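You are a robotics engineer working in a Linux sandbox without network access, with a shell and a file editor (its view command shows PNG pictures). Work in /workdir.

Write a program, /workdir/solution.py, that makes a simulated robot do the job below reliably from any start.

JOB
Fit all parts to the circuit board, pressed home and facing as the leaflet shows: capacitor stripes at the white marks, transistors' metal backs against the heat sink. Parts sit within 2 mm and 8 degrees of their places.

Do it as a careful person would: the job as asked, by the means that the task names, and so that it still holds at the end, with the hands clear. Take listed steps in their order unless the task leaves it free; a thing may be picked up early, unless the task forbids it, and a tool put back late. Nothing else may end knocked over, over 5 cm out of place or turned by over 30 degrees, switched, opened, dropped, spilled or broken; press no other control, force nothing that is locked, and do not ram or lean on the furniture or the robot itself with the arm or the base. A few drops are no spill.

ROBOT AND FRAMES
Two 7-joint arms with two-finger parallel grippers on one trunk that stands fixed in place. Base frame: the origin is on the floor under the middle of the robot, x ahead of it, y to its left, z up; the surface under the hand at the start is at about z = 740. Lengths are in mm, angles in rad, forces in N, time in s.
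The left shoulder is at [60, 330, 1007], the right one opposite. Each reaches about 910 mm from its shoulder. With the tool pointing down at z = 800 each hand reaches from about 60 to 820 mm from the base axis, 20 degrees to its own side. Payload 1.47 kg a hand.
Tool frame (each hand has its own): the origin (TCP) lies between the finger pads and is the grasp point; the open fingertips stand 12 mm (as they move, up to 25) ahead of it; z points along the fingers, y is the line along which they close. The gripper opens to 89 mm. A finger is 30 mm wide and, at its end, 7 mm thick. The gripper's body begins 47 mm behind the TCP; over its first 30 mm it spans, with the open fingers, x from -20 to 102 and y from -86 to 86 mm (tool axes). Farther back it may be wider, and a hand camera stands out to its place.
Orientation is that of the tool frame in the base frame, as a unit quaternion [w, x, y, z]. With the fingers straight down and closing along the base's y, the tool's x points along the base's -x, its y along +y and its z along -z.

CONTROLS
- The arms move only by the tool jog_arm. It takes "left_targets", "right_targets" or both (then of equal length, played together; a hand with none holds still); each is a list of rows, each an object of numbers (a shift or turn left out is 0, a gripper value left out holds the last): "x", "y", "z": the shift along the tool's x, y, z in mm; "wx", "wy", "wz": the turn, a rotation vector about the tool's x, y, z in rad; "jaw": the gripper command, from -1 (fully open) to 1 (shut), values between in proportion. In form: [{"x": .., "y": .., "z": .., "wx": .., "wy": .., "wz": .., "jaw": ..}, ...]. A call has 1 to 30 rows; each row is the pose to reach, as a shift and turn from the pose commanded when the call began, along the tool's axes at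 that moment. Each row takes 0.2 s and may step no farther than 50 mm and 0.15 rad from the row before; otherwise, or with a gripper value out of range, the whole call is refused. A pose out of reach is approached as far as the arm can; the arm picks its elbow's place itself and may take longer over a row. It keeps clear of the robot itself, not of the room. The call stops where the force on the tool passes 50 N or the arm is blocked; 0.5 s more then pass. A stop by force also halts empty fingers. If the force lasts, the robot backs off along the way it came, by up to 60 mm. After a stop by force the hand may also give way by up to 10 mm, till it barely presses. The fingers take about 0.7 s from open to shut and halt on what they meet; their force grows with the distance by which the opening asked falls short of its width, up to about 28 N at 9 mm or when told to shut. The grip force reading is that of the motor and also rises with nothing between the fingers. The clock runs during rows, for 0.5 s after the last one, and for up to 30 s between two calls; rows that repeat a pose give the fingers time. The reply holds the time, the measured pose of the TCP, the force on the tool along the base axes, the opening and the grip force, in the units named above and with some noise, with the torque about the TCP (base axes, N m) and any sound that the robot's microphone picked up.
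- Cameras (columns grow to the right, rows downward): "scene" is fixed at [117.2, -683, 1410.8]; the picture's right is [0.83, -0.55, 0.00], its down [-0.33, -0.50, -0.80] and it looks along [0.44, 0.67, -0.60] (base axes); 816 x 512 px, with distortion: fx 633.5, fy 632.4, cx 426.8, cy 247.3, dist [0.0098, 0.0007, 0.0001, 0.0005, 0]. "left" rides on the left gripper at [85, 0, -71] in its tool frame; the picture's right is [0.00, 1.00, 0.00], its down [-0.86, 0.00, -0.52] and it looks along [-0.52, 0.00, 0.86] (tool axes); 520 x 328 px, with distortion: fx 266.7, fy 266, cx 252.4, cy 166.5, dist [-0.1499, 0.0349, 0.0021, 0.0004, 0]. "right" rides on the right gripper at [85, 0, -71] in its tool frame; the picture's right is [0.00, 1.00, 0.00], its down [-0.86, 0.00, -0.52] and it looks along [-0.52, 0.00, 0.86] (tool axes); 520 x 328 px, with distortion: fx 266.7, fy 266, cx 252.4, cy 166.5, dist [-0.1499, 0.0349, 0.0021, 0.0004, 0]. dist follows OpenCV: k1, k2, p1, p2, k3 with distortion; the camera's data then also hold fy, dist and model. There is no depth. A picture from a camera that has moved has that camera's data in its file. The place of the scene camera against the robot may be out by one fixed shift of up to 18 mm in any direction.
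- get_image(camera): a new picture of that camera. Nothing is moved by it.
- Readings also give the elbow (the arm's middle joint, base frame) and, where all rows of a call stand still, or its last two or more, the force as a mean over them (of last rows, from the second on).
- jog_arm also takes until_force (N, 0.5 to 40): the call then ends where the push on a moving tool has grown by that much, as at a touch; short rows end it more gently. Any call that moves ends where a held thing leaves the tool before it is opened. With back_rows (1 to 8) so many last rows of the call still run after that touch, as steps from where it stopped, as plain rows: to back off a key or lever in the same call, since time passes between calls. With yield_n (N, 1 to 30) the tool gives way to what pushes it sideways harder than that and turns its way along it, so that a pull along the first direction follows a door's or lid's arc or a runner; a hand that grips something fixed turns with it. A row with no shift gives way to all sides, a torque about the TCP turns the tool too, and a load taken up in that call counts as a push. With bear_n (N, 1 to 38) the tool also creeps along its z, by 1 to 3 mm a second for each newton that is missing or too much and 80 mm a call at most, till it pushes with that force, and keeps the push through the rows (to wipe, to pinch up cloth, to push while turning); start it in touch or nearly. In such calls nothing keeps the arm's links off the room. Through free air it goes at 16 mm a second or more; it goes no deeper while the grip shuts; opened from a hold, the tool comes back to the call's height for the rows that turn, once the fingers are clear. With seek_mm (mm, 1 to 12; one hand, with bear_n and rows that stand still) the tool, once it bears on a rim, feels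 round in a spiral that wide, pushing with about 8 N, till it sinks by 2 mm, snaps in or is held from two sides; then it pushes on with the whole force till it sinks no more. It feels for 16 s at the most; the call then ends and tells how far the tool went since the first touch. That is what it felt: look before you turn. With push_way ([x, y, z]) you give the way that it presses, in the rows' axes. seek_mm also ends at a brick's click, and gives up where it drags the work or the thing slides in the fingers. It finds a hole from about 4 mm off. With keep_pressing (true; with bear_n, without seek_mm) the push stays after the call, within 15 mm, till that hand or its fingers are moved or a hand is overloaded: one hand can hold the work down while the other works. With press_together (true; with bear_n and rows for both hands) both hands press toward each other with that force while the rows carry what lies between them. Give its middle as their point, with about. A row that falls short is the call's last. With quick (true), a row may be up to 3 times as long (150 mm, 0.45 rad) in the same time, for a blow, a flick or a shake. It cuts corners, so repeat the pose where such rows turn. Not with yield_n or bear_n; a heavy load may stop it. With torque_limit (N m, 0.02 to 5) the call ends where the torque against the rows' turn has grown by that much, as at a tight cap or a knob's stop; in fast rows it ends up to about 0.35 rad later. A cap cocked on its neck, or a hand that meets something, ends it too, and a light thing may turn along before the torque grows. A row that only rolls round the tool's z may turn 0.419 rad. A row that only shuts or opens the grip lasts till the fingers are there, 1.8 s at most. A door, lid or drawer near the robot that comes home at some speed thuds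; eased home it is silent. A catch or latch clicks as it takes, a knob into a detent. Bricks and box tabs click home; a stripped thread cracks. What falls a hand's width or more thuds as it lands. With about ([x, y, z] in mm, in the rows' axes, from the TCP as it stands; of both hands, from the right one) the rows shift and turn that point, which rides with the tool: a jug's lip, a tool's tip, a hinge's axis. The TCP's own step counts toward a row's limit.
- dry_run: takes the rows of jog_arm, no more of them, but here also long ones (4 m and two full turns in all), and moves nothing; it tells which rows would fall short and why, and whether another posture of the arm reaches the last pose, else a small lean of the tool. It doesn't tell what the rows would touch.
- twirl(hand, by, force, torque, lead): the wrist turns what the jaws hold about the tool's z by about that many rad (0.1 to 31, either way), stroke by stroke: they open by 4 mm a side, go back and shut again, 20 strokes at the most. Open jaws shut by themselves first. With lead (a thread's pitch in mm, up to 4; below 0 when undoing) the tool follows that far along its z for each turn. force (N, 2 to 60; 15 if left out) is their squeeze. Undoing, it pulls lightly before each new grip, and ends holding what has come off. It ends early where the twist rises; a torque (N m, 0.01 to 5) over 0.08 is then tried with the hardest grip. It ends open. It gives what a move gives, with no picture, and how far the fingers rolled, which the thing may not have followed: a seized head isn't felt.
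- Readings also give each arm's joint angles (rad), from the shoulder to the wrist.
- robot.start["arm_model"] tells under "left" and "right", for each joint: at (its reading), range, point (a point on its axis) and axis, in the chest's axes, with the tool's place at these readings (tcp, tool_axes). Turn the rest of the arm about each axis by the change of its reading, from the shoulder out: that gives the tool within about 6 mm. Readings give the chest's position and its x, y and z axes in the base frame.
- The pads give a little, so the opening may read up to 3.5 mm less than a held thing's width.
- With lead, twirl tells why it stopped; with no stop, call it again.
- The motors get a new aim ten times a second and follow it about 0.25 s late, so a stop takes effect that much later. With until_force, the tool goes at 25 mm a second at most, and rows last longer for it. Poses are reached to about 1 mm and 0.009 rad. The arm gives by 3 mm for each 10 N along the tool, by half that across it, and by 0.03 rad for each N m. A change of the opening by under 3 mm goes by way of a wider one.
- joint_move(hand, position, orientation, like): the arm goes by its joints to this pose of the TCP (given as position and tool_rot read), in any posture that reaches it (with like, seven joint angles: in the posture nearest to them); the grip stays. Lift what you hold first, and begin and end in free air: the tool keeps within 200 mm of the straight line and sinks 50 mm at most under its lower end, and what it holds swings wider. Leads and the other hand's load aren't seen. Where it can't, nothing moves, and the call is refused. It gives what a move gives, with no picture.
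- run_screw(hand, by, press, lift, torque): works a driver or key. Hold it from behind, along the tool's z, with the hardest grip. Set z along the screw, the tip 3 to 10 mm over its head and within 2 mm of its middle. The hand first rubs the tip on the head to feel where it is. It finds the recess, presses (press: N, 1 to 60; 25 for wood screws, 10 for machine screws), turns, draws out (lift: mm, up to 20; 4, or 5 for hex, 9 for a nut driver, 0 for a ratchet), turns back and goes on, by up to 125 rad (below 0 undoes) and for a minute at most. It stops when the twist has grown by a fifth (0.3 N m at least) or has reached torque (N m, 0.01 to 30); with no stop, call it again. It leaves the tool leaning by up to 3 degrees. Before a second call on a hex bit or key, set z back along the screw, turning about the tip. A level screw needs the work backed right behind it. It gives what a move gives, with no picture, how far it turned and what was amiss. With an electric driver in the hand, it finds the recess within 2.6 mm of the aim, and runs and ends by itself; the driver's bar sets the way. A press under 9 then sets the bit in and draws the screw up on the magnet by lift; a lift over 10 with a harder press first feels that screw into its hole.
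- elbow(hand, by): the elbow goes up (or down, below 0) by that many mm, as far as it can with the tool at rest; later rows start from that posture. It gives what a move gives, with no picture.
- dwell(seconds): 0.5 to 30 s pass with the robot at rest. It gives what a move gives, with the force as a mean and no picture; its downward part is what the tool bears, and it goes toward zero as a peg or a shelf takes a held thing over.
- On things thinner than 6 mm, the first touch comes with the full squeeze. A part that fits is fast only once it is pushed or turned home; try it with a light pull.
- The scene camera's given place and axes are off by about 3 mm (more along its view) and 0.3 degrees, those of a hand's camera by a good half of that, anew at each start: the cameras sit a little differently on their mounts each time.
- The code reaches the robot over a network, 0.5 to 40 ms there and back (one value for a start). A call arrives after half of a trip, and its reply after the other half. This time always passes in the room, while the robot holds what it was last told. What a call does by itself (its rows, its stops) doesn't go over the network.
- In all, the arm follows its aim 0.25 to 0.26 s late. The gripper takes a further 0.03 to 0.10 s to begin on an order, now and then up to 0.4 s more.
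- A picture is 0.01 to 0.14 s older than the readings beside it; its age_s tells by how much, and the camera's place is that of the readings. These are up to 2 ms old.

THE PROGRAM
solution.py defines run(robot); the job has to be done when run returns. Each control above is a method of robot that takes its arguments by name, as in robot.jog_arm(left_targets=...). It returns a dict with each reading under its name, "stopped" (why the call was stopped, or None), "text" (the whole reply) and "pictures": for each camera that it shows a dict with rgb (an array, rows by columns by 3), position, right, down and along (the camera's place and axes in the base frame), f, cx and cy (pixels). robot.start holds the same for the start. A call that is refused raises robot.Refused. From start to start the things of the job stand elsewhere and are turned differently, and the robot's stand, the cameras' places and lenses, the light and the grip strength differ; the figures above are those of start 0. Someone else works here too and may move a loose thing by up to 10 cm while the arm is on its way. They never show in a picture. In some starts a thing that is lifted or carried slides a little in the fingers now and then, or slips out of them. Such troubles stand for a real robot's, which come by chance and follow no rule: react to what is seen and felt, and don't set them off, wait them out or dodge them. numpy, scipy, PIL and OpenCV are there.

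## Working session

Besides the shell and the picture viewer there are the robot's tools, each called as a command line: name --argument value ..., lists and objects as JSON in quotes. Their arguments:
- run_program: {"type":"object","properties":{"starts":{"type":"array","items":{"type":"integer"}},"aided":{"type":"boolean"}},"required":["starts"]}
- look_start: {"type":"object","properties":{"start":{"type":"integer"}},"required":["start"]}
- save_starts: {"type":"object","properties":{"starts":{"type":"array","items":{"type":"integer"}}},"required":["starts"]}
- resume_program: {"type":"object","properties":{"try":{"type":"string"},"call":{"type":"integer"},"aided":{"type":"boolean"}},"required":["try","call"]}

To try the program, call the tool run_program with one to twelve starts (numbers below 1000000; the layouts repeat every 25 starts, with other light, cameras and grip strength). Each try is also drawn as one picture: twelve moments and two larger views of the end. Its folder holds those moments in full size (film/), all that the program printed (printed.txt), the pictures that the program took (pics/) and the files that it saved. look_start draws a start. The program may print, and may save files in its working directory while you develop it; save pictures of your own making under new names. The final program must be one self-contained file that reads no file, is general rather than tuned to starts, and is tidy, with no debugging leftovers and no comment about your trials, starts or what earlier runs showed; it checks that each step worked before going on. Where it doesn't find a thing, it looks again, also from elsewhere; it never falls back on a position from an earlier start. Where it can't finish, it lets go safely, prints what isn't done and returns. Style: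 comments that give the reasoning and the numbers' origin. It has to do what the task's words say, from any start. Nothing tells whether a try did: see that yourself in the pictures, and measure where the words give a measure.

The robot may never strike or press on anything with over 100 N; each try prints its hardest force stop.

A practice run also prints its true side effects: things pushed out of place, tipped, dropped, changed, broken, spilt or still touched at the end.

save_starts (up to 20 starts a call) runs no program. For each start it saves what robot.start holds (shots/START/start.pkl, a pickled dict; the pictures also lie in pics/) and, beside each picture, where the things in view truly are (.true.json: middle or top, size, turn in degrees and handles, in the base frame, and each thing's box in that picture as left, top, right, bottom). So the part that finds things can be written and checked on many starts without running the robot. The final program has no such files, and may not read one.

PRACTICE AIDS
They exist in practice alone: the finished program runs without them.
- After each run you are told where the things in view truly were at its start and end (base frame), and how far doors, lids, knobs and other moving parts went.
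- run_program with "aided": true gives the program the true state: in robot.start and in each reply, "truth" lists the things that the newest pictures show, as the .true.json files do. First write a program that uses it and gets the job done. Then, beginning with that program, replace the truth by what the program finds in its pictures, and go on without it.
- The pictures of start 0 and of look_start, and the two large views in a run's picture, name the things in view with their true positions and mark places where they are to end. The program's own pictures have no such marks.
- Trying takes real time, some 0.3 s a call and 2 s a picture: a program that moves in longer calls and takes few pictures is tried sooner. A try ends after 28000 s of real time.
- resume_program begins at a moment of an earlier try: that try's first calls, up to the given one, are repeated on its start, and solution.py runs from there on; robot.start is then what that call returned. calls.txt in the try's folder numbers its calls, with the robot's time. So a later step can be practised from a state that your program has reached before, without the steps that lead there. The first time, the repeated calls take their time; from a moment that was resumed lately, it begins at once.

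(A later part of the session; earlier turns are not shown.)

```bash
cd /workdir; cat src/m0*.py src/m1*.py src/m2*.py
```

```text
"""Fits the fourteen loose parts to the controller board, in the leaflet's order.

Each arm first calibrates its camera on the board's solder rings; from then on all is
reckoned in the board's frame (origin in the middle of its top face, x away from the
robot, y to the left, z up; mm and rad). Parts are found by fitting solid models to
several pictures. A part is picked up, measured in the fingers by the other hand's
camera, passed to the other hand if it is held the wrong way for fitting, pressed home
and looked at once more. Sizes and colours were measured in the hand cameras' pictures.
"""
import copy
import functools
import itertools

import cv2
import numpy as np
from scipy.spatial.transform import Rotation

cv2.setNumThreads(1)
inv = np.linalg.inv
norm = np.linalg.norm
rad = np.radians
X, Y, Z = np.eye(3)
DOWN = np.diag([-1.0, 1.0, -1.0])  # the tool's axes with the fingers straight down
RANDOM = np.random.default_rng(0)


class Setback(Exception):
    """A step did not work; the part has to be looked for again."""


# ---------------------------------------------------------------- geometry

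def unit(v):
    v = np.asarray(v, float)
    return v / (norm(v, axis=-1, keepdims=True) + 1e-12)


def turn(vector):
    """Rotation matrices from rotation vectors."""
    vector = np.array(vector, float)
    return Rotation.from_rotvec(vector.reshape(-1, 3)).as_matrix().reshape(vector.shape + (3,))


def angle(R):
    """By how much rotation matrices (or poses) turn."""
    return np.arccos(np.clip((R[..., 0, 0] + R[..., 1, 1] + R[..., 2, 2] - 1) / 2, -1, 1))


def pose(R=np.eye(3), p=(0, 0, 0)):
    """4 x 4 poses from rotations and positions; either may be a stack."""
    R, p = np.asarray(R, float), np.asarray(p, float)
    T = np.zeros(np.broadcast_shapes(R.shape[:-2], p.shape[:-1]) + (4, 4))
    T[..., :3, :3], T[..., :3, 3], T[..., 3, 3] = R, p, 1
    return T


def shift(p):
    return pose(p=p)


def apply(T, points):
    """Points of a pose's own frame, in the frame that the pose is given in."""
    points = np.asarray(points, float)
    place = T[..., :3, 3] if points.ndim == 1 else T[..., None, :3, 3]
    return points @ T[..., :3, :3].swapaxes(-1, -2) + place


def facing(z, x):
    """The rotation with this z axis and an x axis as near to x as can be."""
    z = unit(z)
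    y = unit(np.cross(z, x))
    return np.stack([np.cross(y, z), y, z], -1)


def compass(azimuth, elevation=0.0):
    azimuth, elevation = np.broadcast_arrays(azimuth, elevation)
    flat = np.cos(elevation)
    return np.stack([flat * np.cos(azimuth), flat * np.sin(azimuth), np.sin(elevation)], -1)


def box(x, y, z, stuff=0):
    """A box from its three ranges: a pose whose last row holds half sizes and a material."""
    ends = np.array([x, y, z], float)
    b = shift(ends.mean(1))
    b[3] = *abs(ends[:, 1] - ends[:, 0]) / 2, stuff
    return b


def placed(T, boxes):
    """Boxes moved by a pose, or by each of a stack of poses."""
    out = np.empty(np.broadcast_shapes(T.shape[:-2] + (1, 4, 4), boxes.shape))
    out[..., :3, :] = T[..., None, :3, :3] @ boxes[..., :3, :]
    out[..., :3, 3] += T[..., None, :3, 3]
    out[..., 3, :] = boxes[..., 3, :]
    return out


def gaps(A, B, far=30.0):
    """For each set of boxes in the stack A, its least gap to the boxes B (up to far).

    B is one set or a stack like A. The gap is the widest one along the fifteen
    separating axes: never more than the true distance, and below 0 on overlap.
    """
    most = max(1, 100000 // max(1, A.shape[1] * B.shape[-3] + 10))
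    if len(A) > most:  # in portions, to keep the memory small
        return np.concatenate([gaps(A[k:k + most], B if B.ndim == 3 else B[k:k + most], far)
                               for k in range(0, len(A), most)])
    least = np.full(len(A), float(far))
    span_a, span_b = ((abs(S[..., :3, :3]) @ S[..., 3, :3, None])[..., 0] for S in (A, B))
    near = True
    for k in range(3):
        apart = abs(A[..., :, None, k, 3] - B[..., None, :, k, 3])
        near = near & (apart - span_a[..., :, None, k] - span_b[..., None, :, k] < far)
    n, i, j = np.nonzero(near)
    a, b = A[n, i], B[j] if B.ndim == 3 else B[n, j]
    C = a[:, :3, :3].swapaxes(1, 2) @ b[:, :3, :3]
    t = (b[:, None, :3, 3] - a[:, None, :3, 3]) @ a[:, :3, :3]
    own, other = np.broadcast_to(np.eye(3), C.shape), C.swapaxes(1, 2)
    crossed = unit(np.cross(own[:, :, None], other[:, None]).reshape(-1, 9, 3) + 1e-7)
    axes = np.concatenate([own, other, crossed], 1)
    wide = (abs(axes @ t.swapaxes(1, 2)) - abs(axes) @ a[:, 3, :3, None]
            - abs(axes @ C) @ b[:, 3, :3, None])
    np.minimum.at(least, n, wide.max((1, 2)))
    return least


def cast(eye, rays, boxes):
    """How far unit rays from eye go till they meet a box (10 m at most), and that box's material."""
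    rays, depth, stuff = np.float32(rays.T), np.full(len(rays), 1e4, np.float32), np.zeros(len(rays), int)
    for b in np.float32(boxes):
        to, reach = b[:3, 3] - np.float32(eye), norm(b[3, :3])
        k = np.flatnonzero(to @ rays > (np.sqrt(to @ to - reach ** 2) if to @ to > reach ** 2 else -np.inf))
        if len(k):
            slope = 1 / (b[:3, :3].T @ rays[:, k] + 1e-9)
            middle, half = (to @ b[:3, :3])[:, None] * slope, b[3, :3, None] * abs(slope)
            enter, leave = (middle - half).max(0), (middle + half).min(0)
            hit = (enter < leave) & (enter > 0) & (enter < depth[k])
            depth[k[hit]], stuff[k[hit]] = enter[hit], b[3, 3]
    return depth, stuff


def gauss_newton(residuals, x, rounds=4):
    for _ in range(rounds):
        r = residuals(x)
        J = np.array([(residuals(x + 1e-3 * e) - r) / 1e-3 for e in np.eye(len(x))]).T
        x = x - np.linalg.lstsq(J, r, rcond=None)[0]
    return x


def spread_out(features, cost, count, taken=(), enough=1.0):
    """Indices of cheap candidates whose features differ from each other's and from those taken."""
    chosen, taken = [], list(taken)
    for _ in range(min(count, len(cost))):
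        apart = np.min([norm(features - t, axis=1) for t in taken] + [np.full(len(cost), enough)], 0)
        chosen.append(int(np.argmax(apart - 0.25 * cost)))
        taken.append(features[chosen[-1]])
    return chosen


# ---------------------------------------------------------------- the bench

(UNKNOWN, WOOD, MAT, FOAM, PCB, STEEL, BLACK, METAL, WHITE, BLUE, GREEN, RED, YELLOW, ORANGE,
 COPPER, GOLD, FINS, PRINT, PIN, FINGER) = range(20)

TABLE_HEIGHT = 740.0  # in the base frame, from the task
TABLE, MAT_TOP, FOAM_TOP = -30.0, -19.0, -7.0  # heights against the board's top face
FOAM_PADS = [np.array([-10.0, y, FOAM_TOP]) for y in (248, -248)]

BENCH = np.array([
    box((-235, 600), (-900, 900), (-90, TABLE), WOOD),
    box((-205, 135), (-360, 360), (-40, MAT_TOP - 0.5), WOOD),  # the tray under the mat
    box((-195, 125), (-350, 350), (-40, MAT_TOP), MAT),
    box((-115, 95), (153, 343), (-40, FOAM_TOP), FOAM),
    box((-115, 95), (-343, -153), (-40, FOAM_TOP), FOAM),
    box((-80, 80), (-124, 124), (-40, -0.1), STEEL),  # the fixture
    box((-65, 65), (-105, 105), (-40, 0), PCB),
    box((-33, 31), (102, 122), (-40, 6), STEEL),  # its clamps
    box((-33, 31), (-122, -102), (-40, 6), STEEL),
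    box((-18, 14), (-98, -66), (-5, 10.5), STEEL),  # the relay's socket
    box((-55.5, -44.5), (-18, 22), (-5, 8.5), WHITE),  # the card's slot
    box((-56.5, -43.5), (-60.5, -27.5), (-5, 10.5), ORANGE),  # the fuse holders
    box((-56.5, -43.5), (-99.5, -66.5), (-5, 10.5), YELLOW)])

ROOM = np.array([
    box((-1500, 600), (625, 700), (-90, 900)), box((430, 600), (-900, 700), (-90, 900)),  # walls
    box((-1500, -440), (575, 700), (200, 900)),  # the hooks of the pegboard beside the left elbow
    box((-350, 600), (-1500, -760), (-90, 280))])  # the things on the next bench

# The solder rings (x, y, outer radius): heat sink, transistors, capacitors, choke, terminals.
RINGS = np.array([(52, y, 3.0) for y in (64, -64)]
                 + [(38.35, y + d, 2.1) for y in (54, 18, -18, -54) for d in (5.45, 0, -5.45)]
                 + [(-2, y + d, 2.2) for y in (80, 40, 0) for d in (5, -5)]
                 + [(-2, -40 + d, 2.3) for d in (8, -8)]
                 + [(-52, y + d, 2.3) for y in (84, 48) for d in (6.5, -6.5)])
RING_POINTS = RINGS * [1, 1, 0]

# The leaflet is a sheet 420 wide that leans back by 30 degrees from its foot.
LEAFLET_LEAN = turn(rad(30) * Y)
LEAFLET = np.concatenate([placed(pose(LEAFLET_LEAN), box((0, 5), (-210, 210), (0, 310), WHITE)[None]),
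                          box((0, 190), (-210, 210), (0, 2), WHITE)[None]])


def height_map():
    """The bench's height at each whole mm, from -500 to 500 both ways."""
    heights = np.full((1001, 1001), TABLE, np.float32)
    for b in BENCH[1:]:
        (i0, j0), (i1, j1) = (np.int32(500 + b[:2, 3] + s * b[3, :2]) for s in (-1, 1))
        heights[i0:i1, j0:j1] = np.maximum(heights[i0:i1, j0:j1], b[2, 3] + b[3, 2])
    return cv2.erode(heights, np.ones((5, 5), np.uint8))  # steps are known to 2 mm only


HEIGHTS = height_map()
RIMS = cv2.dilate(HEIGHTS, np.ones((19, 19), np.uint8))  # the highest within 7 mm


def support(points, heights=HEIGHTS):
    """The height of the bench under these points."""
    at = np.clip(points[..., :2] + 500, 0, 1000).astype(int)
    return heights[at[..., 0], at[..., 1]]


# ---------------------------------------------------------------- the parts
# A part's frame has its origin where it meets the board (or its socket), and the board's
# axes when it faces as the leaflet shows.

class Prism:
    """A convex outline (anticlockwise, in the two axes after axis) drawn out along axis."""

    def __init__(self, outline, axis, span, stuff, edges=True):
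        self.stuff = stuff
        low, high = (np.roll(np.c_[np.full(len(outline), s), outline], axis, 1) for s in span)
        n = len(outline)
        self.corners = np.r_[low, high]
        self.faces = [np.array([low[k - 1], low[k], high[k], high[k - 1]]) for k in range(n)] + [low[::-1], high]
        self.normals = np.array([unit(np.cross(f[1] - f[0], f[2] - f[1])) for f in self.faces])
        self.offsets = np.array([f[0] @ m for f, m in zip(self.faces, self.normals)])
        m = self.normals
        self.edges = [e for k in range(n) for e in ((low[k - 1], low[k], m[k], m[n]),
                                                    (high[k - 1], high[k], m[k], m[n + 1]),
                                                    (low[k], high[k], m[k], m[(k + 1) % n])) if edges]

    def depth(self, points):
        """How deep points lie inside."""
        return (self.offsets - points @ self.normals.T).min(-1)


def block(x, y, z, stuff, edges=True):
    return Prism([(x[0], y[0]), (x[1], y[0]), (x[1], y[1]), (x[0], y[1])], 2, z, stuff, edges)


def rod(centre, radius, axis, span, stuff, sides=24):
    return Prism(centre + radius * compass(np.arange(sides) * 2 * np.pi / sides)[:, :2], axis, span, stuff)


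def about(middle, size):
    return middle - size / 2, middle + size / 2


def pins(ys, length, thick=1.1, wide=1.1, top=0):
    return [block(about(0, thick), about(y, wide), (-length, top), PIN) for y in ys]


def even_fractions(n):
    """n points spread evenly over the unit square (the R2 sequence)."""
    return (0.5 + np.arange(n)[:, None] * [0.7548776662, 0.5698402910]) % 1


AROUND = compass(2.399963 * np.arange(200), np.arcsin(np.linspace(-0.995, 0.995, 200)))  # even directions
CUBE_TURNS = Rotation.create_group("O").as_matrix()
HALF_TURNS = np.array([np.eye(3), turn(np.pi * X), turn(np.pi * Y), turn(np.pi * Z)])


class Kind:
    """A kind of part: its looks, its bulk, where the pads may take it and where it belongs.

    boxes: its bulk. holds: (closing axis, width, box that the pads may press on, extra cost).
    lookalikes: turns about its middle that leave the outline much the same.
    either_way: it may also be fitted turned by half a turn.
    """

    def __init__(self, name, prisms, boxes, holds, homes, lookalikes, either_way=False, spacing=1.0):
        self.name, self.prisms, self.boxes, self.holds = name, prisms, np.array(boxes), holds
        self.homes = [shift(p) for p in homes]
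        self.ways = [np.eye(4), pose(turn(np.pi * Z))] if either_way else [np.eye(4)]
        self.corners = np.concatenate([p.corners for p in prisms])
        self.pin_length, self.height = -self.corners[:, 2].min(), self.corners[:, 2].max()
        self.middle = self.boxes[0, :3, 3]
        self.radius = norm(self.corners - self.middle, axis=1).max()
        self.lookalikes = shift(self.middle) @ pose(lookalikes) @ shift(-self.middle)
        self.materials = sorted({p.stuff for p in prisms})
        self.sample_faces(spacing)
        self.sample_edges(1.3 * spacing)
        self.main = np.bincount(self.layers, self.areas).argmax()  # the material that shows most
        self.boxes[:, 3, 3] = self.stuff = self.materials[self.main]

    def buried(self, points, own, depth):
        return np.any([p.depth(points) > depth for p in self.prisms if p is not own], 0)

    def sample_faces(self, spacing):
        """Points spread over the outer surface, and a few of them for quick searches."""
        rows = []
        for prism in self.prisms:
            for face, normal in zip(prism.faces, prism.normals):
                a, b = face[1:-1] - face[0], face[2:] - face[0]
                areas = np.cumsum(norm(np.cross(a, b), axis=1)) / 2
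                n = int(np.ceil(areas[-1] / spacing ** 2))
                k = np.searchsorted(areas, (np.arange(n) + 0.5) / n * areas[-1])
                f = even_fractions(n)
                f = np.where(f.sum(1, keepdims=True) > 1, 1 - f, f)
                points = face[0] + f[:, :1] * a[k] + f[:, 1:] * b[k]
                points = points[~self.buried(points + 0.02 * normal, prism, 0)]
                rest = *normal, areas[-1] / n, self.materials.index(prism.stuff)
                rows.append(np.c_[points, np.tile(rest, (len(points), 1))])
        rows = np.concatenate(rows)
        self.points, self.normals, self.areas, self.layers = rows[:, :3], rows[:, 3:6], rows[:, 6], rows[:, 7].astype(int)
        # Pins and marks tell which way a part faces, so they get more than their share of weight and points.
        self.areas *= np.clip((np.bincount(self.layers, self.areas) / self.areas.sum()) ** -0.5 / 2.5, 1, 5)[self.layers]
        density = np.bincount(self.layers, self.areas)[self.layers] ** -0.5
        total = np.cumsum(self.areas * density)
        self.few = np.searchsorted(total, (np.arange(400) + 0.5) / 400 * total[-1])
        self.few_areas = np.float32([np.maximum(self.normals[self.few] @ d, 0) * total[-1] / 400 / density[self.few]
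                                     * ~self.hidden(self.points[self.few], 200 * d) for d in AROUND])

    def sample_edges(self, spacing):
        """Points on the edges: place, direction, the two faces' normals and the length they stand for."""
        rows = []
        for prism in (p for p in self.prisms if p.edges):
            own = []
            for a, b, m1, m2 in prism.edges:
                n = int(np.ceil(norm(b - a) / spacing))
                own += [np.r_[a + (k + 0.5) / n * (b - a), unit(b - a), m1, m2, norm(b - a) / n]
                        for k in range(n) if norm(b - a) > 0.7]
            own = np.array(own)
            # An edge that runs over another prism is buried just outside both of its faces.
            sunk = self.buried(own[:, :3] + 0.1 * (own[:, 6:9] + own[:, 9:12]), prism, 0)
            rows.append(own[~sunk])
        self.edges = np.concatenate(rows)

    def hidden(self, points, eye):
        """Which of its points the part itself hides from an eye (all in its own frame)."""
        hidden = np.zeros(len(points), bool)
        for prism in (p for p in self.prisms if np.ptp(p.corners, axis=0).min() > 1.2):
            start = prism.normals @ points.T - prism.offsets[:, None] + 0.15
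            end = (prism.normals @ eye - prism.offsets + 0.15)[:, None]
            t = start / (start - end + 1e-9)
            enter = np.where(start > 0, np.where(end < 0, t, 2), 0).max(0)
            hidden |= enter < np.where((start <= 0) & (end > 0), t, 1).min(0)
        return hidden


def hold(axis, x, y, z, extra=0.0):
    bulk = box(x, y, z)
    return np.eye(3)[axis], 2 * bulk[3, axis], bulk, extra


def transistor():
    body = (-2.5, 2.5), (-8, 8), (5, 26)
    prisms = [block(*body, BLACK), block((2, 2.6), (-6.8, 6.8), (6.5, 24.5), METAL)] + pins((-5.45, 0, 5.45), 7, 0.6, 1.2, 5)
    return Kind("transistor", prisms, [box(*body), box((-0.5, 0.5), (-6, 6), (-7, 5))], [hold(0, *body), hold(1, *body, 0.5)],
                [(38.35, y, 0) for y in (54, 18, -18, -54)], HALF_TURNS, spacing=0.7)


def heat_sink():
    body = (-9.7, 9.7), (-74.7, 74.7), (0, 37.6)
    fins = block((-6, 9.75), (-72.7, 72.7), (-0.05, 37.65), FINS, edges=False)
    return Kind("heat sink", [block(*body, GOLD), fins] + pins((-64, 64), 8, 2.6, 2.6),
                [box(*body)] + [box((-1.5, 1.5), about(y, 3), (-8, 0)) for y in (-64, 64)],
                [hold(0, *body), hold(2, *body)], [(52, 0, 0)], HALF_TURNS, spacing=2.0)


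def capacitor():
    stripe = 12.6 * compass(rad(np.linspace(57, 123, 5)))[:, :2]
    prisms = [rod((0, 0), 12.5, 2, (0, 32), BLUE), rod((0, 0), 10.3, 2, (31.5, 32.1), WHITE),
              Prism(stripe, 2, (1.5, 31), WHITE), block((-4.3, 4.3), (8, 12.5), (31.5, 32.3), WHITE)] + pins((-5, 5), 6)
    # Three slabs stand for the round can.
    slabs = [placed(pose(turn(rad(a) * Z)), box((-12.5, 12.5), (-6, 6), (0, 32))[None])[0] for a in (0, 60, 120)]
    holds = [(compass(a), 25, placed(pose(turn(a * Z)), box((-12.5, 12.5), (-1, 1), (1, 31))[None])[0], 0)
             for a in rad(np.arange(0, 180, 15))]
    spins = turn(rad(np.arange(0, 360, 20))[:, None] * Z)
    return Kind("capacitor", prisms, slabs + [box((-0.7, 0.7), (-5.7, 5.7), (-6, 0))], holds,
                [(-2, y, 0) for y in (80, 40, 0)], np.r_[spins, turn(np.pi * X) @ spins])


def relay():
    body = (-13.7, 13.7), (-13.7, 13.7), (0, 24.5)
    blades = [block(about(8, 0.8), about(0, 6.3), (-9.5, 0), PIN)] + [
        block(about(x, 6.3), about(y, 0.8), (-9.5, 0), PIN) for x, y in ((-1.2, 8.5), (-1.2, -8.5), (-7.5, 0))]
    text = [block((0.8, 4.6), (-7.5, 7.5), (24, 24.55), PRINT, False), block((-4.6, -0.8), (-10.5, 10.5), (24, 24.55), PRINT, False)]
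    return Kind("relay", [block(*body, BLACK)] + blades + text, [box(*body), box((-11, 8.5), (-9, 9), (-9.5, 0))],
                [hold(0, *body), hold(1, *body), hold(2, (-9, 8), (-8, 8), (-9.5, 24.5), 4)], [(-2, -82, 10.5)], CUBE_TURNS)


def choke():
    foot = (-8, 8), (-13, 13), (0, 2.5)
    prisms = [rod((0, 15.7), 12.6, 0, (-5, 5), COPPER),
              block(*foot, BLACK)] + pins((-8, 8), 6, 1.3, 1.3)
    ring = [placed(pose(turn(rad(a) * X), 15.7 * Z), box((-6.5, 6.5), (-13, 13), (-6.2, 6.2))[None])[0] for a in (0, 60, 120)]
    holds = [hold(0, (-6.3, 6.3), (-8, 8), (8, 25.5)), hold(1, (-5, 5), (-13, 13), (0, 17))]
    return Kind("choke", prisms, ring + [box(*foot), box((-0.7, 0.7), (-8.7, 8.7), (-6, 0))], holds,
                [(-2, -40, 0)], turn(rad(np.arange(0, 360, 30))[:, None] * X), either_way=True)


def terminal():
    body = (-7, 7), (-13, 13), (0, 18)
    prisms = ([Prism([(0, -7), (11, -7), (18, -4), (18, 7), (0, 7)], 1, (-13, 13), GREEN)] + pins((-6.5, 6.5), 6, 1.2, 1.2)
              + [block((-7.1, -6.5), about(y, 7), (2.5, 9.5), BLACK) for y in (-6.5, 6.5)]
              + [rod((1.5, y), 3, 2, (17.5, 19), METAL, 12) for y in (-6.5, 6.5)])
    holds = [hold(0, (-7, 7), (-13, 13), (0, 11)), hold(1, (-6, 7), (-13, 13), (0, 18)), hold(2, (-1, 1), (-7, 7), (-6, 19), 5)]
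    return Kind("terminal", prisms, [box(*body), box((-0.7, 0.7), (-7.2, 7.2), (-6, 0))], holds,
                [(-52, y, 0) for y in (84, 48)], CUBE_TURNS[abs(CUBE_TURNS[:, 1, 1]) > 0.5])


def fuse(name, stuff, y):
    body = (-4.3, 4.3), (-14.5, 14.5), (0, 21)
    prisms = ([block((-3.6, 3.6), (-14.5, 14.5), (0, 18), stuff), block((-4.4, 4.4), (-14.5, 14.5), (18, 21), stuff)]
              + pins((-8.25, 8.25), 9, 0.8, 8))
    return Kind(name, prisms, [box(*body), box((-0.5, 0.5), (-12.3, 12.3), (-9, 0))],
                [hold(0, *body), hold(1, *body), hold(2, (-0.5, 0.5), (-12, 12), (-9, 21), 4)],
                [(-50, y, 10.5)], CUBE_TURNS[CUBE_TURNS[:, 0, 0] > 0.5], either_way=True)


def logic_card():
    sheet = (-0.8, 0.8), (-18, 18), (0, 26)
    header, chip = ((-2.5, 2.5), (-17, 17), (0, 3)), ((-3.3, -0.5), (-7, 7), (7, 19))
    tabs = [block((-0.8, 0.8), y, (-7, 0), METAL) for y in ((-15, -6.2), (-1.1, 15))]
    return Kind("logic card", [block(*sheet, RED), block(*header, BLACK), block(*chip, BLACK)] + tabs,
                [box(*sheet), box(*header), box(*chip), box((-0.8, 0.8), (-15, 15), (-7, 0))],
                [hold(0, *sheet), hold(1, *sheet, 0.5)], [(-50, 2, 8.5)], HALF_TURNS)


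def kinds_in_order():
    """The kinds of parts in the order of the leaflet's steps."""
    return [transistor(), heat_sink(), capacitor(), relay(), choke(), terminal(),
            fuse("yellow fuse", YELLOW, -83), fuse("orange fuse", ORANGE, -44), logic_card()]


class Part:
    """One part, where it was last seen."""

    def __init__(self, kind, T):
        self.kind, self.pose = kind, T
        self.home = None  # its place on the board, once it is fitted

    @property
    def middle(self):
        return apply(self.pose, self.kind.middle)

    def boxes(self):
        return placed(self.pose, self.kind.boxes)
```

```bash
cd /workdir; cat src/m3*.py src/m4*.py
```

```text
# ---------------------------------------------------------------- pictures

class Picture:
    """A hand camera's picture, with the hands as they stood when it was taken."""

    def __init__(self, shot, arm):
        self.arm, self.shot, self.rgb = arm, shot, shot["rgb"]
        axes = Rotation.from_matrix(np.c_[shot["right"], shot["down"], shot["along"]])
        self.reported = pose(axes.as_matrix(), shot["position"])
        self.hands = np.concatenate([placed(arm.tool, hand_boxes(arm.width)[:FINGER_BOXES]),
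                                     placed(arm.other.tool, hand_boxes(arm.other.width))])

    @property
    def eye(self):
        return inv(self.arm.base) @ self.reported @ self.arm.mount

    def project(self, points, eye=None):
        """Pixels of points, by OpenCV's lens model; far outside for what is out of view."""
        eye = self.eye if eye is None else eye
        c = (points - eye[:3, 3]) @ eye[:3, :3]
        depth = np.maximum(c[..., 2], 1e-3)
        x, y = c[..., 0] / depth, c[..., 1] / depth
        r = np.minimum(x * x + y * y, 3)
        s = self.shot
        k1, k2, p1, p2, k3 = s["dist"]
        g = 1 + r * (k1 + r * (k2 + r * k3))
        u = s["cx"] + s["f"] * (x * g + 2 * p1 * x * y + p2 * (r + 2 * x * x))
        v = s["cy"] + s["fy"] * (y * g + p1 * (r + 2 * y * y) + 2 * p2 * x * y)
        return np.where(r[..., None] < 3, np.stack([u, v], -1), -1000)

    def sample(self, points, how=cv2.INTER_CUBIC):
        """The colours at a grid of points, and which of the points are in the picture."""
        at = self.project(points).astype(np.float32)
        inside = ((at > 1) & (at < np.array(self.rgb.shape[1::-1]) - 2)).all(-1)
        return cv2.remap(self.rgb, at, None, how, borderMode=cv2.BORDER_REPLICATE), inside

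    def in_sight(self, points, boxes=()):
        """Which points are in the picture and hidden neither by a hand nor by these boxes."""
        flat, eye = points.reshape(-1, 3), self.eye[:3, 3]
        depth, _ = cast(eye, unit(flat - eye), [*self.hands, *boxes])
        at = self.project(flat)
        inside = ((at > 1) & (at < np.array(self.rgb.shape[1::-1]) - 2)).all(-1)
        return (inside & (depth > norm(flat - eye, axis=1))).reshape(points.shape[:-1])


def level_grid(centre, xs, ys):
    """Points of a level plane: rows go along y, columns along x."""
    return np.asarray(centre, float) + xs[None, :, None] * X + ys[:, None, None] * Y


def colour_features(rgb):
    """Log brightness, and the logs of red and blue against green, which shade leaves alone.

    The 10 grey levels added keep the grain of dark pixels from looking like colour.
    """
    log = np.log(np.asarray(rgb, np.float32) + 10)
    return np.stack([log.mean(-1), log[..., 0] - log[..., 1], log[..., 2] - log[..., 1]], -1)


def rough_board_poses(picture):
    """Poses of the green patches that have the bare board's size, 130 x 210, nearest first."""
    xs, ys = np.arange(200, 1000, 2.0), np.arange(-500, 500, 2.0)
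    rgb, inside = picture.sample(level_grid((0, 0, 0), xs, ys), cv2.INTER_LINEAR)
    f = colour_features(rgb)
    green = (inside & (f[..., 1] < -0.15) & (f[..., 2] < -0.04)).astype(np.uint8)
    green = cv2.morphologyEx(green, cv2.MORPH_CLOSE, np.ones((3, 3), np.uint8))
    green = cv2.morphologyEx(green, cv2.MORPH_OPEN, np.ones((3, 3), np.uint8))
    found = []
    for outline in cv2.findContours(green, cv2.RETR_EXTERNAL, cv2.CHAIN_APPROX_SIMPLE)[0]:
        (i, j), sides, degrees = cv2.minAreaRect(outline)
        if abs(2 * np.sort(sides) - [130, 210]).max() < 30:
            yaw = rad((degrees + 45) % 90 - 45)
            found.append(pose(turn(yaw * Z), (xs[0] + 2 * i, ys[0] + 2 * j, 0)))
    return sorted(found, key=lambda T: T[0, 3])


def ring_pattern_shift(picture, reach=16):
    """Where the pattern of all rings lies against its expected place, to half a mm."""
    steps = np.arange(-115, 115, 0.5)
    grey = picture.sample(level_grid((0, 0, 0), steps, steps))[0][..., ::2].mean(2).astype(np.uint8)
    bright = np.clip(grey.astype(np.float32) - cv2.medianBlur(grey, 21), 0, 40)
    pattern = np.zeros_like(bright)
    for x, y, r in RINGS:
        d = np.hypot(steps[None] - x, steps[:, None] - y) / r
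        pattern += np.select([d < 0.5, d < 1, d < 1.4], [-1, 1, -0.5]).astype(np.float32)
    m = 2 * reach
    i, j = cv2.minMaxLoc(cv2.matchTemplate(bright, pattern[m:-m, m:-m], cv2.TM_CCORR))[3]
    return np.array([i - m, j - m, 0]) / 2


def find_rings(picture, offset, reach):
    """Indices and pixels of the rings that are seen within reach of their expected places."""
    step, indices, pixels = 0.125, [], []
    for k in np.flatnonzero(picture.in_sight(RING_POINTS + offset)):
        r, centre = RINGS[k, 2], RING_POINTS[k] + offset
        near, wide = np.arange(-r - 0.5, r + 0.51, step), np.arange(-r - 0.5 - reach, r + 0.51 + reach, step)
        d = np.hypot(*np.meshgrid(near, near))
        ring = cv2.GaussianBlur((0.25 + 0.75 * (d < r) - (d < r / 2)).astype(np.float32), (0, 0), 0.3 / step)
        grey = picture.sample(level_grid(centre, wide, wide))[0][..., ::2].mean(2, dtype=np.float32)
        match = cv2.matchTemplate(grey, ring, cv2.TM_CCOEFF_NORMED)
        _, best, _, (i, j) = cv2.minMaxLoc(match)
        if best > 0.65 and 0 < min(i, j) and max(i, j) < len(match) - 1:
            di, dj = ((a - c) / (2 * (a + c - 2 * best) - 1e-9)
                      for a, _, c in (match[j, i - 1:i + 2], match[j - 1:j + 2, i]))
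            indices.append(k)
            pixels.append(picture.project(centre + np.array([i + di, j + dj, 0]) * step - reach * (X + Y)))
    return np.array(indices, int), np.array(pixels).reshape(-1, 2)


def calibrate(arm, pictures):
    """Fits the camera's place on its mount and the board's pose to the rings in the pictures.

    Returns the number of pictures that agree with the result. Angles are scaled by the
    200 mm viewing distance, so that all ten unknowns are in mm. A roll of the camera looks
    much like a turn of the board; by the task it is under 0.2 degrees, so it is held small.
    """
    base, stiffness = arm.base, np.repeat([0.05, 0.4, 2.0], [4, 3, 3])

    def poses(x):
        return base @ pose(turn(x[3] / 200 * Z), x[:3]), pose(turn(x[7:] / 200), x[4:7])

    def errors(x):
        b, m = poses(x)
        return [p.project(RING_POINTS[k], inv(b) @ p.reported @ m) - at for p, k, at in seen]

    def residuals(x):
        return np.r_[np.concatenate(errors(x)).ravel() * weights, stiffness * x]

    x, seen = np.zeros(10), []
    for reach in (2.0, 1.5):
        seen = [(p, *find_rings(p, ring_pattern_shift(p) if reach == 2 else 0, reach)) for p in pictures]
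        seen = [s for s in seen if len(s[1]) >= 6]
        if not seen:
            return 0
        weights = 1.0
        for _ in range(4):
            x = gauss_newton(residuals, x, 2)
            weights = 1 / np.hypot(1, np.concatenate(errors(x)).ravel() / 0.5)
        arm.set_frames(*poses(x))
    return sum(np.median(norm(e, axis=1)) < 0.8 for e in errors(x))


def find_leaflet(pictures):
    """The pose of the leaflet's foot: pale paper just inside its outline, wood just outside."""
    foot, side = np.linspace(-200, 200, 21), np.linspace(15, 120, 8)
    inner = [(0, y, 5) for y in foot] + [(0, s * 205, z) for s in (1, -1) for z in side]
    outer = [(0, y, -6) for y in foot] + [(0, s * 217, z) for s in (1, -1) for z in side]
    points = np.array(inner + outer) @ LEAFLET_LEAN.T
    signs = np.repeat([1.0, -1.0], len(inner))
    maps = []
    for p in pictures:
        f = colour_features(cv2.blur(p.rgb, (3, 3)))
        paper = np.clip((0.3 - abs(f[..., 1]) - abs(f[..., 2])) / 0.1, -1, 1)
        maps.append(paper * (f[..., 0] > np.median(f[..., 0]) - 0.6))  # the dark fingers say nothing

    def poses(x):
        return pose(turn(x[:, 2:] / 200 * Z), np.c_[x[:, :2], np.full(len(x), TABLE)])

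    def score(x):
        at = apply(poses(x), points)
        return sum(cv2.remap(m, p.project(at).astype(np.float32), None, cv2.INTER_LINEAR) @ signs
                   for p, m in zip(pictures, maps))

    x = RANDOM.uniform((140, -300, -70), (400, 300, 70), (4000, 3))
    for spread in (25, 12, 6, 3, 1.5):
        best = x[np.argsort(-score(x))[:30]]
        x = np.r_[best, np.repeat(best, 15, 0) + RANDOM.normal(0, spread, (450, 3)) * (0.5, 2, 0.7)]
    scores = score(x)
    return poses(x)[scores.argmax()], scores.max() / len(points)


def colour_balance(pictures):
    """How a camera's colours are off, from the pink foam pads, which are large and plain."""
    steps = np.arange(-80, 81, 10.0)
    points = np.concatenate([level_grid(pad, steps, steps) for pad in FOAM_PADS])
    pink = np.concatenate([p.sample(points)[0][p.in_sight(points)] for p in pictures])
    return np.median(colour_features(pink), 0) - (5.05, 0.34, 0.05)


# ---------------------------------------------------------------- fitting models to pictures

# How each material looks, fitted to pictures of parts in known poses; all in hundredths.
# First how often it shows fine bright detail. Then its colours in light, in shade and where
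# it mirrors the bench, each as: share, the three colour features, the spread in brightness
# and the spread in the other two.
COLOURS = {
    UNKNOWN: (30, "60 480 3 -3 50 10, 40 440 0 -10 80 70"),
    FINGER: (10, "100 370 2 0 35 8"),
    WOOD: (4, "89 464 19 -30 26 5, 9 389 20 -29 29 6, 2 372 29 -46 31 7"),
    MAT: (4, "94 462 -20 13 24 4, 4 384 -19 13 23 6, 2 413 -4 8 46 7"),
    FOAM: (4, "92 495 35 5 20 4, 4 455 35 6 35 4, 4 426 35 6 24 4"),
    PCB: (16, "50 425 -74 -46 20 9, 30 443 -49 -36 25 8, 20 487 -20 -20 32 10"),
    STEEL: (4, "90 501 0 -2 34 5, 7 466 -12 0 21 10, 4 406 -40 -26 41 17"),
    BLACK: (14, "46 397 5 -2 39 7, 23 394 30 4 57 7, 15 363 18 -16 38 18, 10 376 -16 11 38 6, 6 392 -44 -40 42 13"),
    METAL: (31, "72 459 37 3 21 4, 18 456 -7 -9 36 11, 8 429 -40 -30 31 13, 2 392 42 4 18 5"),
    WHITE: (29, "72 497 2 1 30 6, 28 441 11 -7 27 17"),
    BLUE: (14, "32 416 -8 43 27 9, 31 426 7 23 45 13, 30 415 -25 56 21 8, 8 423 15 -9 35 8"),
    GREEN: (22, "50 447 -70 -50 25 7, 28 392 -51 -33 34 19, 22 480 -46 -36 21 8"),
    RED: (14, "49 376 89 10 30 7, 30 403 69 6 38 8, 21 445 36 -6 36 13"),
    YELLOW: (17, "53 479 15 -118 21 10, 26 480 14 -77 36 10, 21 498 4 -27 51 12"),
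    ORANGE: (14, "47 454 55 -57 24 8, 30 443 63 -84 24 9, 23 474 31 -22 51 14"),
    COPPER: (61, "60 434 33 -64 28 14, 27 376 52 -72 35 22, 12 408 20 -19 41 16"),
    GOLD: (17, "50 441 27 -77 26 9, 37 434 41 -50 31 16, 9 400 39 -106 19 7, 3 529 11 -48 25 10"),
    FINS: (86, "35 450 23 -61 28 8, 30 348 44 -123 24 14, 25 396 34 -85 28 11, 11 430 29 -40 69 18"),
    PRINT: (89, "91 458 1 -3 43 4, 9 384 13 -19 33 6"),
    PIN: (50, "56 487 1 -4 40 7, 24 427 1 -10 36 26, 21 461 10 -15 26 7"),
}
DETAIL = np.float32([COLOURS[stuff][0] / 100 for stuff in sorted(COLOURS)])
COLOUR_LOW, COLOUR_STEP, COLOUR_BINS = np.array([2.3, -1.6, -2.4]), np.array([0.15, 0.05, 0.05]), (23, 68, 76)


def colour_tables():
    """For each material, how likely each bin of colour features is."""
    f = COLOUR_LOW + COLOUR_STEP * (np.indices(COLOUR_BINS).reshape(3, -1).T + 0.5)
    tables = np.zeros((len(COLOURS), len(f)), np.float32)
    for stuff, (_, rows) in COLOURS.items():
        for share, *mean, shade, hue in np.array([row.split() for row in rows.split(",")], float) / 100:
            tables[stuff] += share / (shade * hue ** 2) * np.exp(-(((f - mean) / (shade, hue, hue)) ** 2).sum(1) / 2)
    return tables


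LIKELIHOOD = colour_tables()


class View:
    """A picture round one place, as an ideal camera aimed at it would see it.

    boxes are the known things, which hide a part or are its background. Poses are reckoned
    in frame; for a part in the fingers that is the holder's tool frame.
    """

    def __init__(self, picture, centre, radius, boxes, frame=np.eye(4), zoom=1.25, other_arm=False):
        eye = picture.eye
        place, distance = eye[:3, 3], norm(centre - eye[:3, 3])
        camera = pose(facing(centre - place, eye[:3, 0]), place)
        self.camera = inv(frame) @ camera
        self.drift = frame[:3, :3].T * other_arm  # how an error between the arms' frames would move it
        self.focal = zoom * picture.shot["f"]
        self.half = int(self.focal * min(1.0, radius / distance))
        steps = np.arange(-self.half, self.half + 1) / self.focal
        rays = unit(level_grid(Z, steps, steps))
        slant, rays = np.float32(rays[..., 2]), np.float32(rays @ camera[:3, :3].T)
        rgb, inside = picture.sample(place + rays)
        self.rgb = cv2.GaussianBlur(np.float32(rgb), (0, 0), 0.6)
        self.features = colour_features(rgb) - picture.arm.balance
        bins = ((self.features - COLOUR_LOW) / COLOUR_STEP).astype(int)
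        self.bins = np.ravel_multi_index(bins.reshape(-1, 3).T, COLOUR_BINS, mode="clip")
        # Bright detail under 4.5 mm wide: print, fins and pins. Steps between plain areas don't count.
        size = 2 * int(2.25 * self.focal / distance + 0.5) + 1
        fine = cv2.morphologyEx(cv2.GaussianBlur(np.float32(self.features[..., 0]), (0, 0), 0.6),
                                cv2.MORPH_TOPHAT, np.ones((size, size), np.uint8))
        self.detail = np.clip(cv2.dilate(fine, np.ones((3, 3), np.uint8)).ravel() / 0.2 - 0.5, 0, 1)
        # One ray serves four pixels, to save time.
        reach, stuff = (a.reshape(self.half + 1, -1).repeat(2, 0).repeat(2, 1)[1:, 1:]
                        for a in cast(place, rays[::2, ::2].reshape(-1, 3), [*picture.hands, *boxes]))
        self.depth, self.stuff = reach * slant * inside, stuff.ravel()
        self.nearest = cv2.erode(self.depth, np.ones((5, 5), np.uint8))
        # The sides and feet of the bench's steps lie in deep shade, so black means nothing there.
        points = (place + rays * reach[..., None]).reshape(-1, 3)
        crevice = support(points, RIMS) > points[:, 2] + 1
        self.background = (0.75 * self.likelihood(self.stuff) + crevice * self.likelihood(BLACK) + 0.002
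                           + 0.25 * self.likelihood(np.c_[[UNKNOWN, WOOD, MAT, FOAM]]).mean(0))
        self.cache = {}

    def likelihood(self, stuff):
        return LIKELIHOOD[stuff, self.bins] * (1 - DETAIL[stuff] + (2 * DETAIL[stuff] - 1) * self.detail)

    def evidence(self, kind):
        """Per material and pixel, the log odds of the part against the background (about -3 to 3)."""
        if kind not in self.cache:
            own = self.likelihood(np.c_[kind.materials])
            self.cache = {kind: np.float32(np.log(own / (self.background + 0.05 * own.sum(0)) + 0.04))}
        return self.cache[kind]

    def project(self, points, T):
        """Columns, rows and depths of a part's points, for a pose or a stack of poses."""
        M = np.float32(inv(self.camera) @ T)
        c = M[..., :3, :3] @ np.float32(points.T) + M[..., :3, 3:]
        scale = self.focal / np.maximum(c[..., 2, :], 1)
        return c[..., 0, :] * scale + self.half, c[..., 1, :] * scale + self.half, c[..., 2, :]

    def pixel(self, u, v):
        size = 2 * self.half + 1
        return np.clip(v + 0.5, 0, size - 1).astype(np.int32) * size + np.clip(u + 0.5, 0, size - 1).astype(np.int32)

    def eye_from(self, T):
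        """The camera's place in the part's frame."""
        return ((self.camera[:3, 3] - T[..., :3, 3])[..., None, :] @ T[..., :3, :3])[..., 0, :]


def quick_scores(kind, T, views):
    """For a stack of poses, the colour evidence summed over the area that the part would cover."""
    total = np.zeros(len(T))
    for view, k in itertools.product(views, range(0, len(T), 400)):
        some = T[k:k + 400]
        u, v, depth = view.project(kind.points[kind.few], some)
        at = view.pixel(u, v)
        odds = view.evidence(kind).ravel()[at + kind.layers[kind.few] * view.depth.size]
        areas = kind.few_areas[((view.eye_from(some) - kind.middle) @ AROUND.T).argmax(1)]
        total[k:k + 400] += (odds * areas * (depth < view.depth.ravel()[at] + 3)).sum(1)
    return total / len(views)


def jiggle(kind, T, by_mm, by_rad):
    """The poses, each shifted and turned about the part's middle at random."""
    middle = apply(T, kind.middle)
    spin = RANDOM.normal(0, by_rad, middle.shape)
    spin[:, [0, 2]] *= min(1, 25 / kind.radius)  # a long part's ends would swing far
    R = T[:, :3, :3] @ turn(spin)
    return pose(R, middle + RANDOM.normal(0, by_mm, middle.shape) - R @ kind.middle)


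def climb(kind, T, score, schedule):
    """Improves each pose by random steps; schedule rows are (poses kept, step in mm, step in rad)."""
    value = score(T)
    for keep, by_mm, by_rad in schedule:
        order = np.argsort(-value)[:keep]
        T, value = T[order], value[order]
        trial = jiggle(kind, np.repeat(T, 16, 0), by_mm, by_rad).reshape(len(T), 16, 4, 4)
        values = score(trial.reshape(-1, 4, 4)).reshape(len(T), 16)
        better = np.flatnonzero(values.max(1) > value)
        T[better], value[better] = trial[better, values[better].argmax(1)], values[better].max(1)
    return T[np.argsort(-value)]


def difference(kind, A, B):
    """How far the part's corners lie apart at most between two poses that look different."""
    return min(norm(apply(A, kind.corners) - apply(B @ W, kind.corners), axis=1).max() for W in kind.ways)


def visible_edges(kind, T, view):
    """The rows of kind.edges that show in a view: outlines, and creases of over 20 degrees."""
    eye = view.eye_from(T)
    e = kind.edges
    to = eye - e[:, :3]
    a, b = (to * e[:, 6:9]).sum(1) > 0, (to * e[:, 9:12]).sum(1) > 0
    e = e[(a != b) | (a & b & ((e[:, 6:9] * e[:, 9:12]).sum(1) < 0.94))]
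    u, v, depth = view.project(e[:, :3], T)
    e = e[depth < view.nearest.ravel()[view.pixel(u, v)] + 2.5]
    return e[~kind.hidden(e[:, :3], eye)]


def match_edges(edges, T, view, reach):
    """Looks across each edge for a step in colour within reach pixels.

    Returns the points, the way across, how far that way the step lies (mm), how clear it
    is (0 to 1) and the size of a pixel there.
    """
    points = apply(T, edges[:, :3])
    across = unit(np.cross(edges[:, 3:6] @ T[:3, :3].T, points - view.camera[:3, 3]))
    flat = (across @ view.camera[:3, :3])[:, :2]
    n = unit(flat)
    d, line = np.arange(-reach - 1.5, reach + 1.51, 0.5), 0
    for along in (-0.68, 0.68, 0):  # on the heat sink these lie a third of a fin apart, which evens the fins out
        u, v, depth = view.project(edges[:, :3] + along * edges[:, 3:6] * edges[:, 12:], T)
        line += cv2.remap(view.rgb, np.float32(u[:, None] + d * n[:, :1]), np.float32(v[:, None] + d * n[:, 1:]),
                          cv2.INTER_LINEAR, borderMode=cv2.BORDER_REPLICATE) / 3
    step = norm(line[:, 4:] - line[:, :-4], axis=2)
    contrast = (step / (norm(line[:, 4:] + line[:, :-4], axis=2) / 2 + 60))[:, 1:-1]
    before, here, after = step[:, :-2], step[:, 1:-1], step[:, 2:]
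    offset = d[3:-3] + 0.25 * (after - before) / np.maximum(2 * here - before - after, 1e-6)
    clear = contrast ** 2 / (contrast ** 2 + 0.1 ** 2) * (here >= before) * (here > after)
    k = np.arange(len(edges)), (clear * np.exp(-(d[3:-3] / reach) ** 2)).argmax(1)
    size = depth / view.focal * norm(flat, axis=1)
    return points, across, np.clip(offset[k], -reach - 1, reach + 1) * size, clear[k], size


def refine(kind, T, views, reaches=(4, 3, 3, 2, 2, 2), prior=None):
    """Moves a pose till the model's edges lie on the pictures' edges.

    The unknowns are a shift, a turn about the middle, and an offset between the arms' frames,
    which is seen where the holder has turned between pictures. prior(T) may add weighted
    errors that should be 0. Returns the pose and the views, moved by that offset.
    """
    views, drift = [copy.copy(v) for v in views], np.zeros(3)
    for k, reach in enumerate(reaches):
        if k % 3 == 0:
            edges = [visible_edges(kind, T, v) for v in views]
        middle = apply(T, kind.middle)

        def moved(x):
            return shift(middle + x[:3]) @ pose(turn(x[3:6])) @ shift(-middle) @ T

        H = np.diag([0.3] * 3 + [30.0] * 3 + [1.0] * 3)  # damping; the arms' frames agree to about 1 mm
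        g = np.r_[np.zeros(6), -drift]
        for view, e in zip(views, edges):
            if len(e):
                points, across, miss, clear, size = match_edges(e, T, view, reach)
                J = np.c_[across, np.cross(points - middle, across), -across @ view.drift]
                w = 1.5 * e[:, 12] * clear / (1 + (miss / (0.4 * reach * size)) ** 2)
                H += J.T @ (J * w[:, None])
                g += J.T @ (w * miss)
        if prior:
            r = prior(T)
            J = np.array([(prior(moved(1e-4 * e)) - r) / 1e-4 for e in np.eye(9)]).T
            H, g = H + J.T @ J, g - J.T @ r
        x = np.linalg.solve(H, g)
        T, drift = moved(x), drift + x[6:]
        for view in views:
            view.camera = shift(view.drift @ x[6:]) @ view.camera
    return T, views


class Fit:
    """A pose and how well the pictures bear it out.

    colour: the mean log odds over the area in sight. outline: the share of edges that are found.
    """

    def __init__(self, kind, T, views):
        self.pose, self.views = T, views
        odds, area, found, length = np.zeros((4, len(views)))
        for i, view in enumerate(views):
            eye = view.eye_from(T)
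            w = kind.areas * (unit(eye - kind.points) * kind.normals).sum(1)
            u, v, depth = view.project(kind.points, T)
            at = view.pixel(u, v)
            k = np.flatnonzero((w > 0) & (depth < view.depth.ravel()[at] + 1.5))
            k = k[~kind.hidden(kind.points[k], eye)]
            odds[i], area[i] = view.evidence(kind)[kind.layers[k], at[k]] @ w[k], w[k].sum()
            e = visible_edges(kind, T, view)
            if len(e):
                _, _, miss, clear, size = match_edges(e, T, view, 2)
                found[i], length[i] = e[:, 12] @ (clear * np.exp(-(miss / size / 1.3) ** 2)), e[:, 12].sum()
        self.colours = odds / (area + 20)
        self.colour, self.outline = odds.sum() / (area.sum() + 20), found.sum() / (length.sum() + 10)
        self.quality = min(self.colour / (0.6 if kind.stuff == BLACK else 1.3), self.outline / 0.35)
        self.score = (odds.sum() + 4 * (found.sum() - 0.3 * length.sum())) / len(views)


def best_fit(kind, T, views, doubt, prior=None):
    """The best pose near one of these, or one of its lookalikes; it also tells its lead over the others.

    doubt(T) tells how unlikely poses are of themselves, as a share of the part's area.
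    """
    fits = []

    def score(S):
        return quick_scores(kind, S, views) - kind.areas.sum() * doubt(S)

    def judge(S, views):
        fit = Fit(kind, S, views)
        fit.score -= kind.areas.sum() * doubt(S[None])[0]
        return fit

    def consider(poses, count):
        starts = []
        for S in poses:
            if len(starts) < count and all(difference(kind, S, other) > 3 for other in starts + [f.pose for f in fits]):
                starts.append(S)
        fits.extend(judge(*refine(kind, S, views, prior=prior)) for S in starts)
        return max(fits, key=lambda f: f.score)

    best = consider(climb(kind, T, score, [(60, 3, 0.2), (40, 2.5, 0.15), (30, 2, 0.12), (20, 1.5, 0.1),
                                           (16, 1, 0.07), (12, 1, 0.06), (8, 0.7, 0.04)]), 4)
    best = consider(climb(kind, best.pose @ kind.lookalikes, score, [(24, 1, 0.05), (12, 0.7, 0.04)]), 3)
    # Turned about where it is, the body scores the same, so that pins and marks alone decide.
    alike = best.pose @ kind.lookalikes
    fits += [judge(S, best.views) for S in alike[np.argsort(-score(alike))[:5]]]
    best = judge(*refine(kind, max(fits, key=lambda f: f.score).pose, views, prior=prior))
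    best.lead = min([best.score - f.score for f in fits if difference(kind, f.pose, best.pose) > 8] + [np.inf])
    return best


def fit_on_bench(kind, centre, views, spread, seeds=()):
    """Fits a part that rests on the bench near centre."""
    outer = kind.points[kind.few[::3]]

    def doubt(T):
        # Nothing floats, and nothing sinks in but pins, into the foam or the board.
        points = apply(T, outer)
        floor = support(points)
        over = points[..., 2] - floor
        sunk = np.where((outer[:, 2] < 0) & (floor > MAT_TOP), 0, -over).max(1)
        return 0.05 * np.maximum(sunk - 2, 0) + 0.01 * np.maximum(over.min(1) - 3, 0)

    # Most parts rest on a face; some lean on an edge of the tray or of a foam pad.
    level = (turn(rad(np.arange(0, 90, 10))[:, None] * Z)[:, None] @ CUBE_TURNS).reshape(-1, 3, 3)
    R = np.r_[level, level, level, Rotation.random(600, RANDOM).as_matrix()]
    if kind.radius > 50:  # the heat sink does not stand on end
        R = np.tile(R[abs(R[:, 2, 1]) < 0.3], (3, 1, 1))
    T = jiggle(kind, pose(R, centre - R @ kind.middle), spread, 0.05)
    return best_fit(kind, np.concatenate([T] + [np.repeat(S[None], 3, 0) for S in seeds]), views, doubt)


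def colour_votes(kinds, pictures, boxes):
    """Places above the bench, and for each kind how clearly the pictures show its main colour there."""
    grid = level_grid((0, 0, 0), np.arange(-220, 320, 4.0), np.arange(-540, 540, 4.0)).reshape(-1, 3)
    grid = np.concatenate([grid + (support(grid) + height)[:, None] * Z for height in (4, 11, 18, 24)])
    total, count = np.full((len(kinds), len(grid)), -0.75), 0.5  # what no picture shows is not likely
    for picture in pictures:
        view = View(picture, apply(picture.eye, 300 * Z), np.inf, boxes, zoom=0.9)
        u, v, depth = view.project(grid, np.eye(4))
        at = view.pixel(u, v)
        weight = (1 < depth) * (depth < view.nearest.ravel()[at] + 3) * np.minimum(1, 330 / abs(depth)) ** 3
        count = count + weight
        # The fingers, the leaflet's drawings and the room have all sorts of colours.
        gaudy = np.isin(view.stuff, (UNKNOWN, FINGER, WHITE))
        for row, kind in zip(total, kinds):
            size = int(view.focal / 300 * kind.boxes[0, 3, :3].prod() ** (1 / 3))  # the part's core, from 300 mm
            odds = np.where(gaudy, -1.5, view.evidence(kind)[kind.main]).reshape(view.depth.shape)
            row += weight * cv2.blur(odds, (size, size)).ravel()[at]
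    return grid, total / count


def best_views(pictures, place, radius, boxes, count=4):
    """Views of a place from those pictures that show it largest and from the most different sides."""
    pictures = [p for p in pictures if p.in_sight(place + 12 * AROUND[100::10], boxes).mean() > 0.6]
    rays = np.array([place - p.eye[:3, 3] for p in pictures]).reshape(-1, 3)
    chosen = spread_out(unit(rays), norm(rays, axis=1) / 80, count, enough=0.6)
    return [View(pictures[k], place, radius, boxes) for k in sorted(set(chosen))]


def locate(kind, place, pictures, boxes, spread=3.0, seeds=()):
    """The best fit of a part that rests near a place, or None where no picture shows the place."""
    fit = None
    for _ in range(3):
        views = best_views(pictures, place, kind.radius + 14 + 2 * spread, boxes)
        if not views:
            break
        fit = fit_on_bench(kind, place, views, spread, seeds)
        moved, place, seeds = norm(apply(fit.pose, kind.middle) - place), apply(fit.pose, kind.middle), [fit.pose]
        if moved < 12 or fit.quality < 0.4:  # else the views may have cut the part off
            break
    return fit


def find_parts(wanted, pictures, boxes):
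    """Parts in pictures of the bench, as many as wanted gives for each kind; boxes are the known things.

    The kinds that are hardest to mistake go first; what they cover is then accounted for.
    """
    found = []

    def accept(kind, fit):
        known = np.concatenate([boxes] + [part.boxes() for part in found])
        if sum(part.kind is kind for part in found) < wanted[kind] and gaps(placed(fit.pose, kind.boxes[:1])[None], known) > -6:
            found.append(Part(kind, fit.pose))
            found[-1].fit = fit

    for colours in ((FINS, BLUE, GREEN), (YELLOW, ORANGE, RED, COPPER), (BLACK,)):
        kinds = sorted((k for k in wanted if wanted[k] and k.stuff in colours),
                       key=lambda k: (colours.index(k.stuff), -k.radius))
        grid, votes = colour_votes(kinds, pictures if kinds else [], np.concatenate([boxes] + [p.boxes() for p in found]))
        for kind, value in zip(kinds, votes):
            doubtful = []
            for _ in range(wanted[kind] + 4):
                for part in found:
                    near = np.flatnonzero(value > -1.3)
                    off = abs(apply(inv(part.pose), grid[near]) - part.kind.middle) - part.kind.boxes[0, 3, :3]
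                    value[near[off.max(1) < 4]] = -np.inf
                place = grid[value.argmax()]
                if sum(part.kind is kind for part in found) == wanted[kind] or value.max() < -1.3:
                    break
                value[norm(grid - place, axis=1) < 18] = -np.inf
                fit = locate(kind, place, pictures, np.concatenate([boxes] + [p.boxes() for p in found]), kind.radius / 5)
                if fit and fit.quality > 1.2:
                    accept(kind, fit)
                elif fit and fit.quality > 0.8:
                    doubtful.append(fit)
            for fit in sorted(doubtful, key=lambda f: -f.quality):
                accept(kind, fit)
    return found
```

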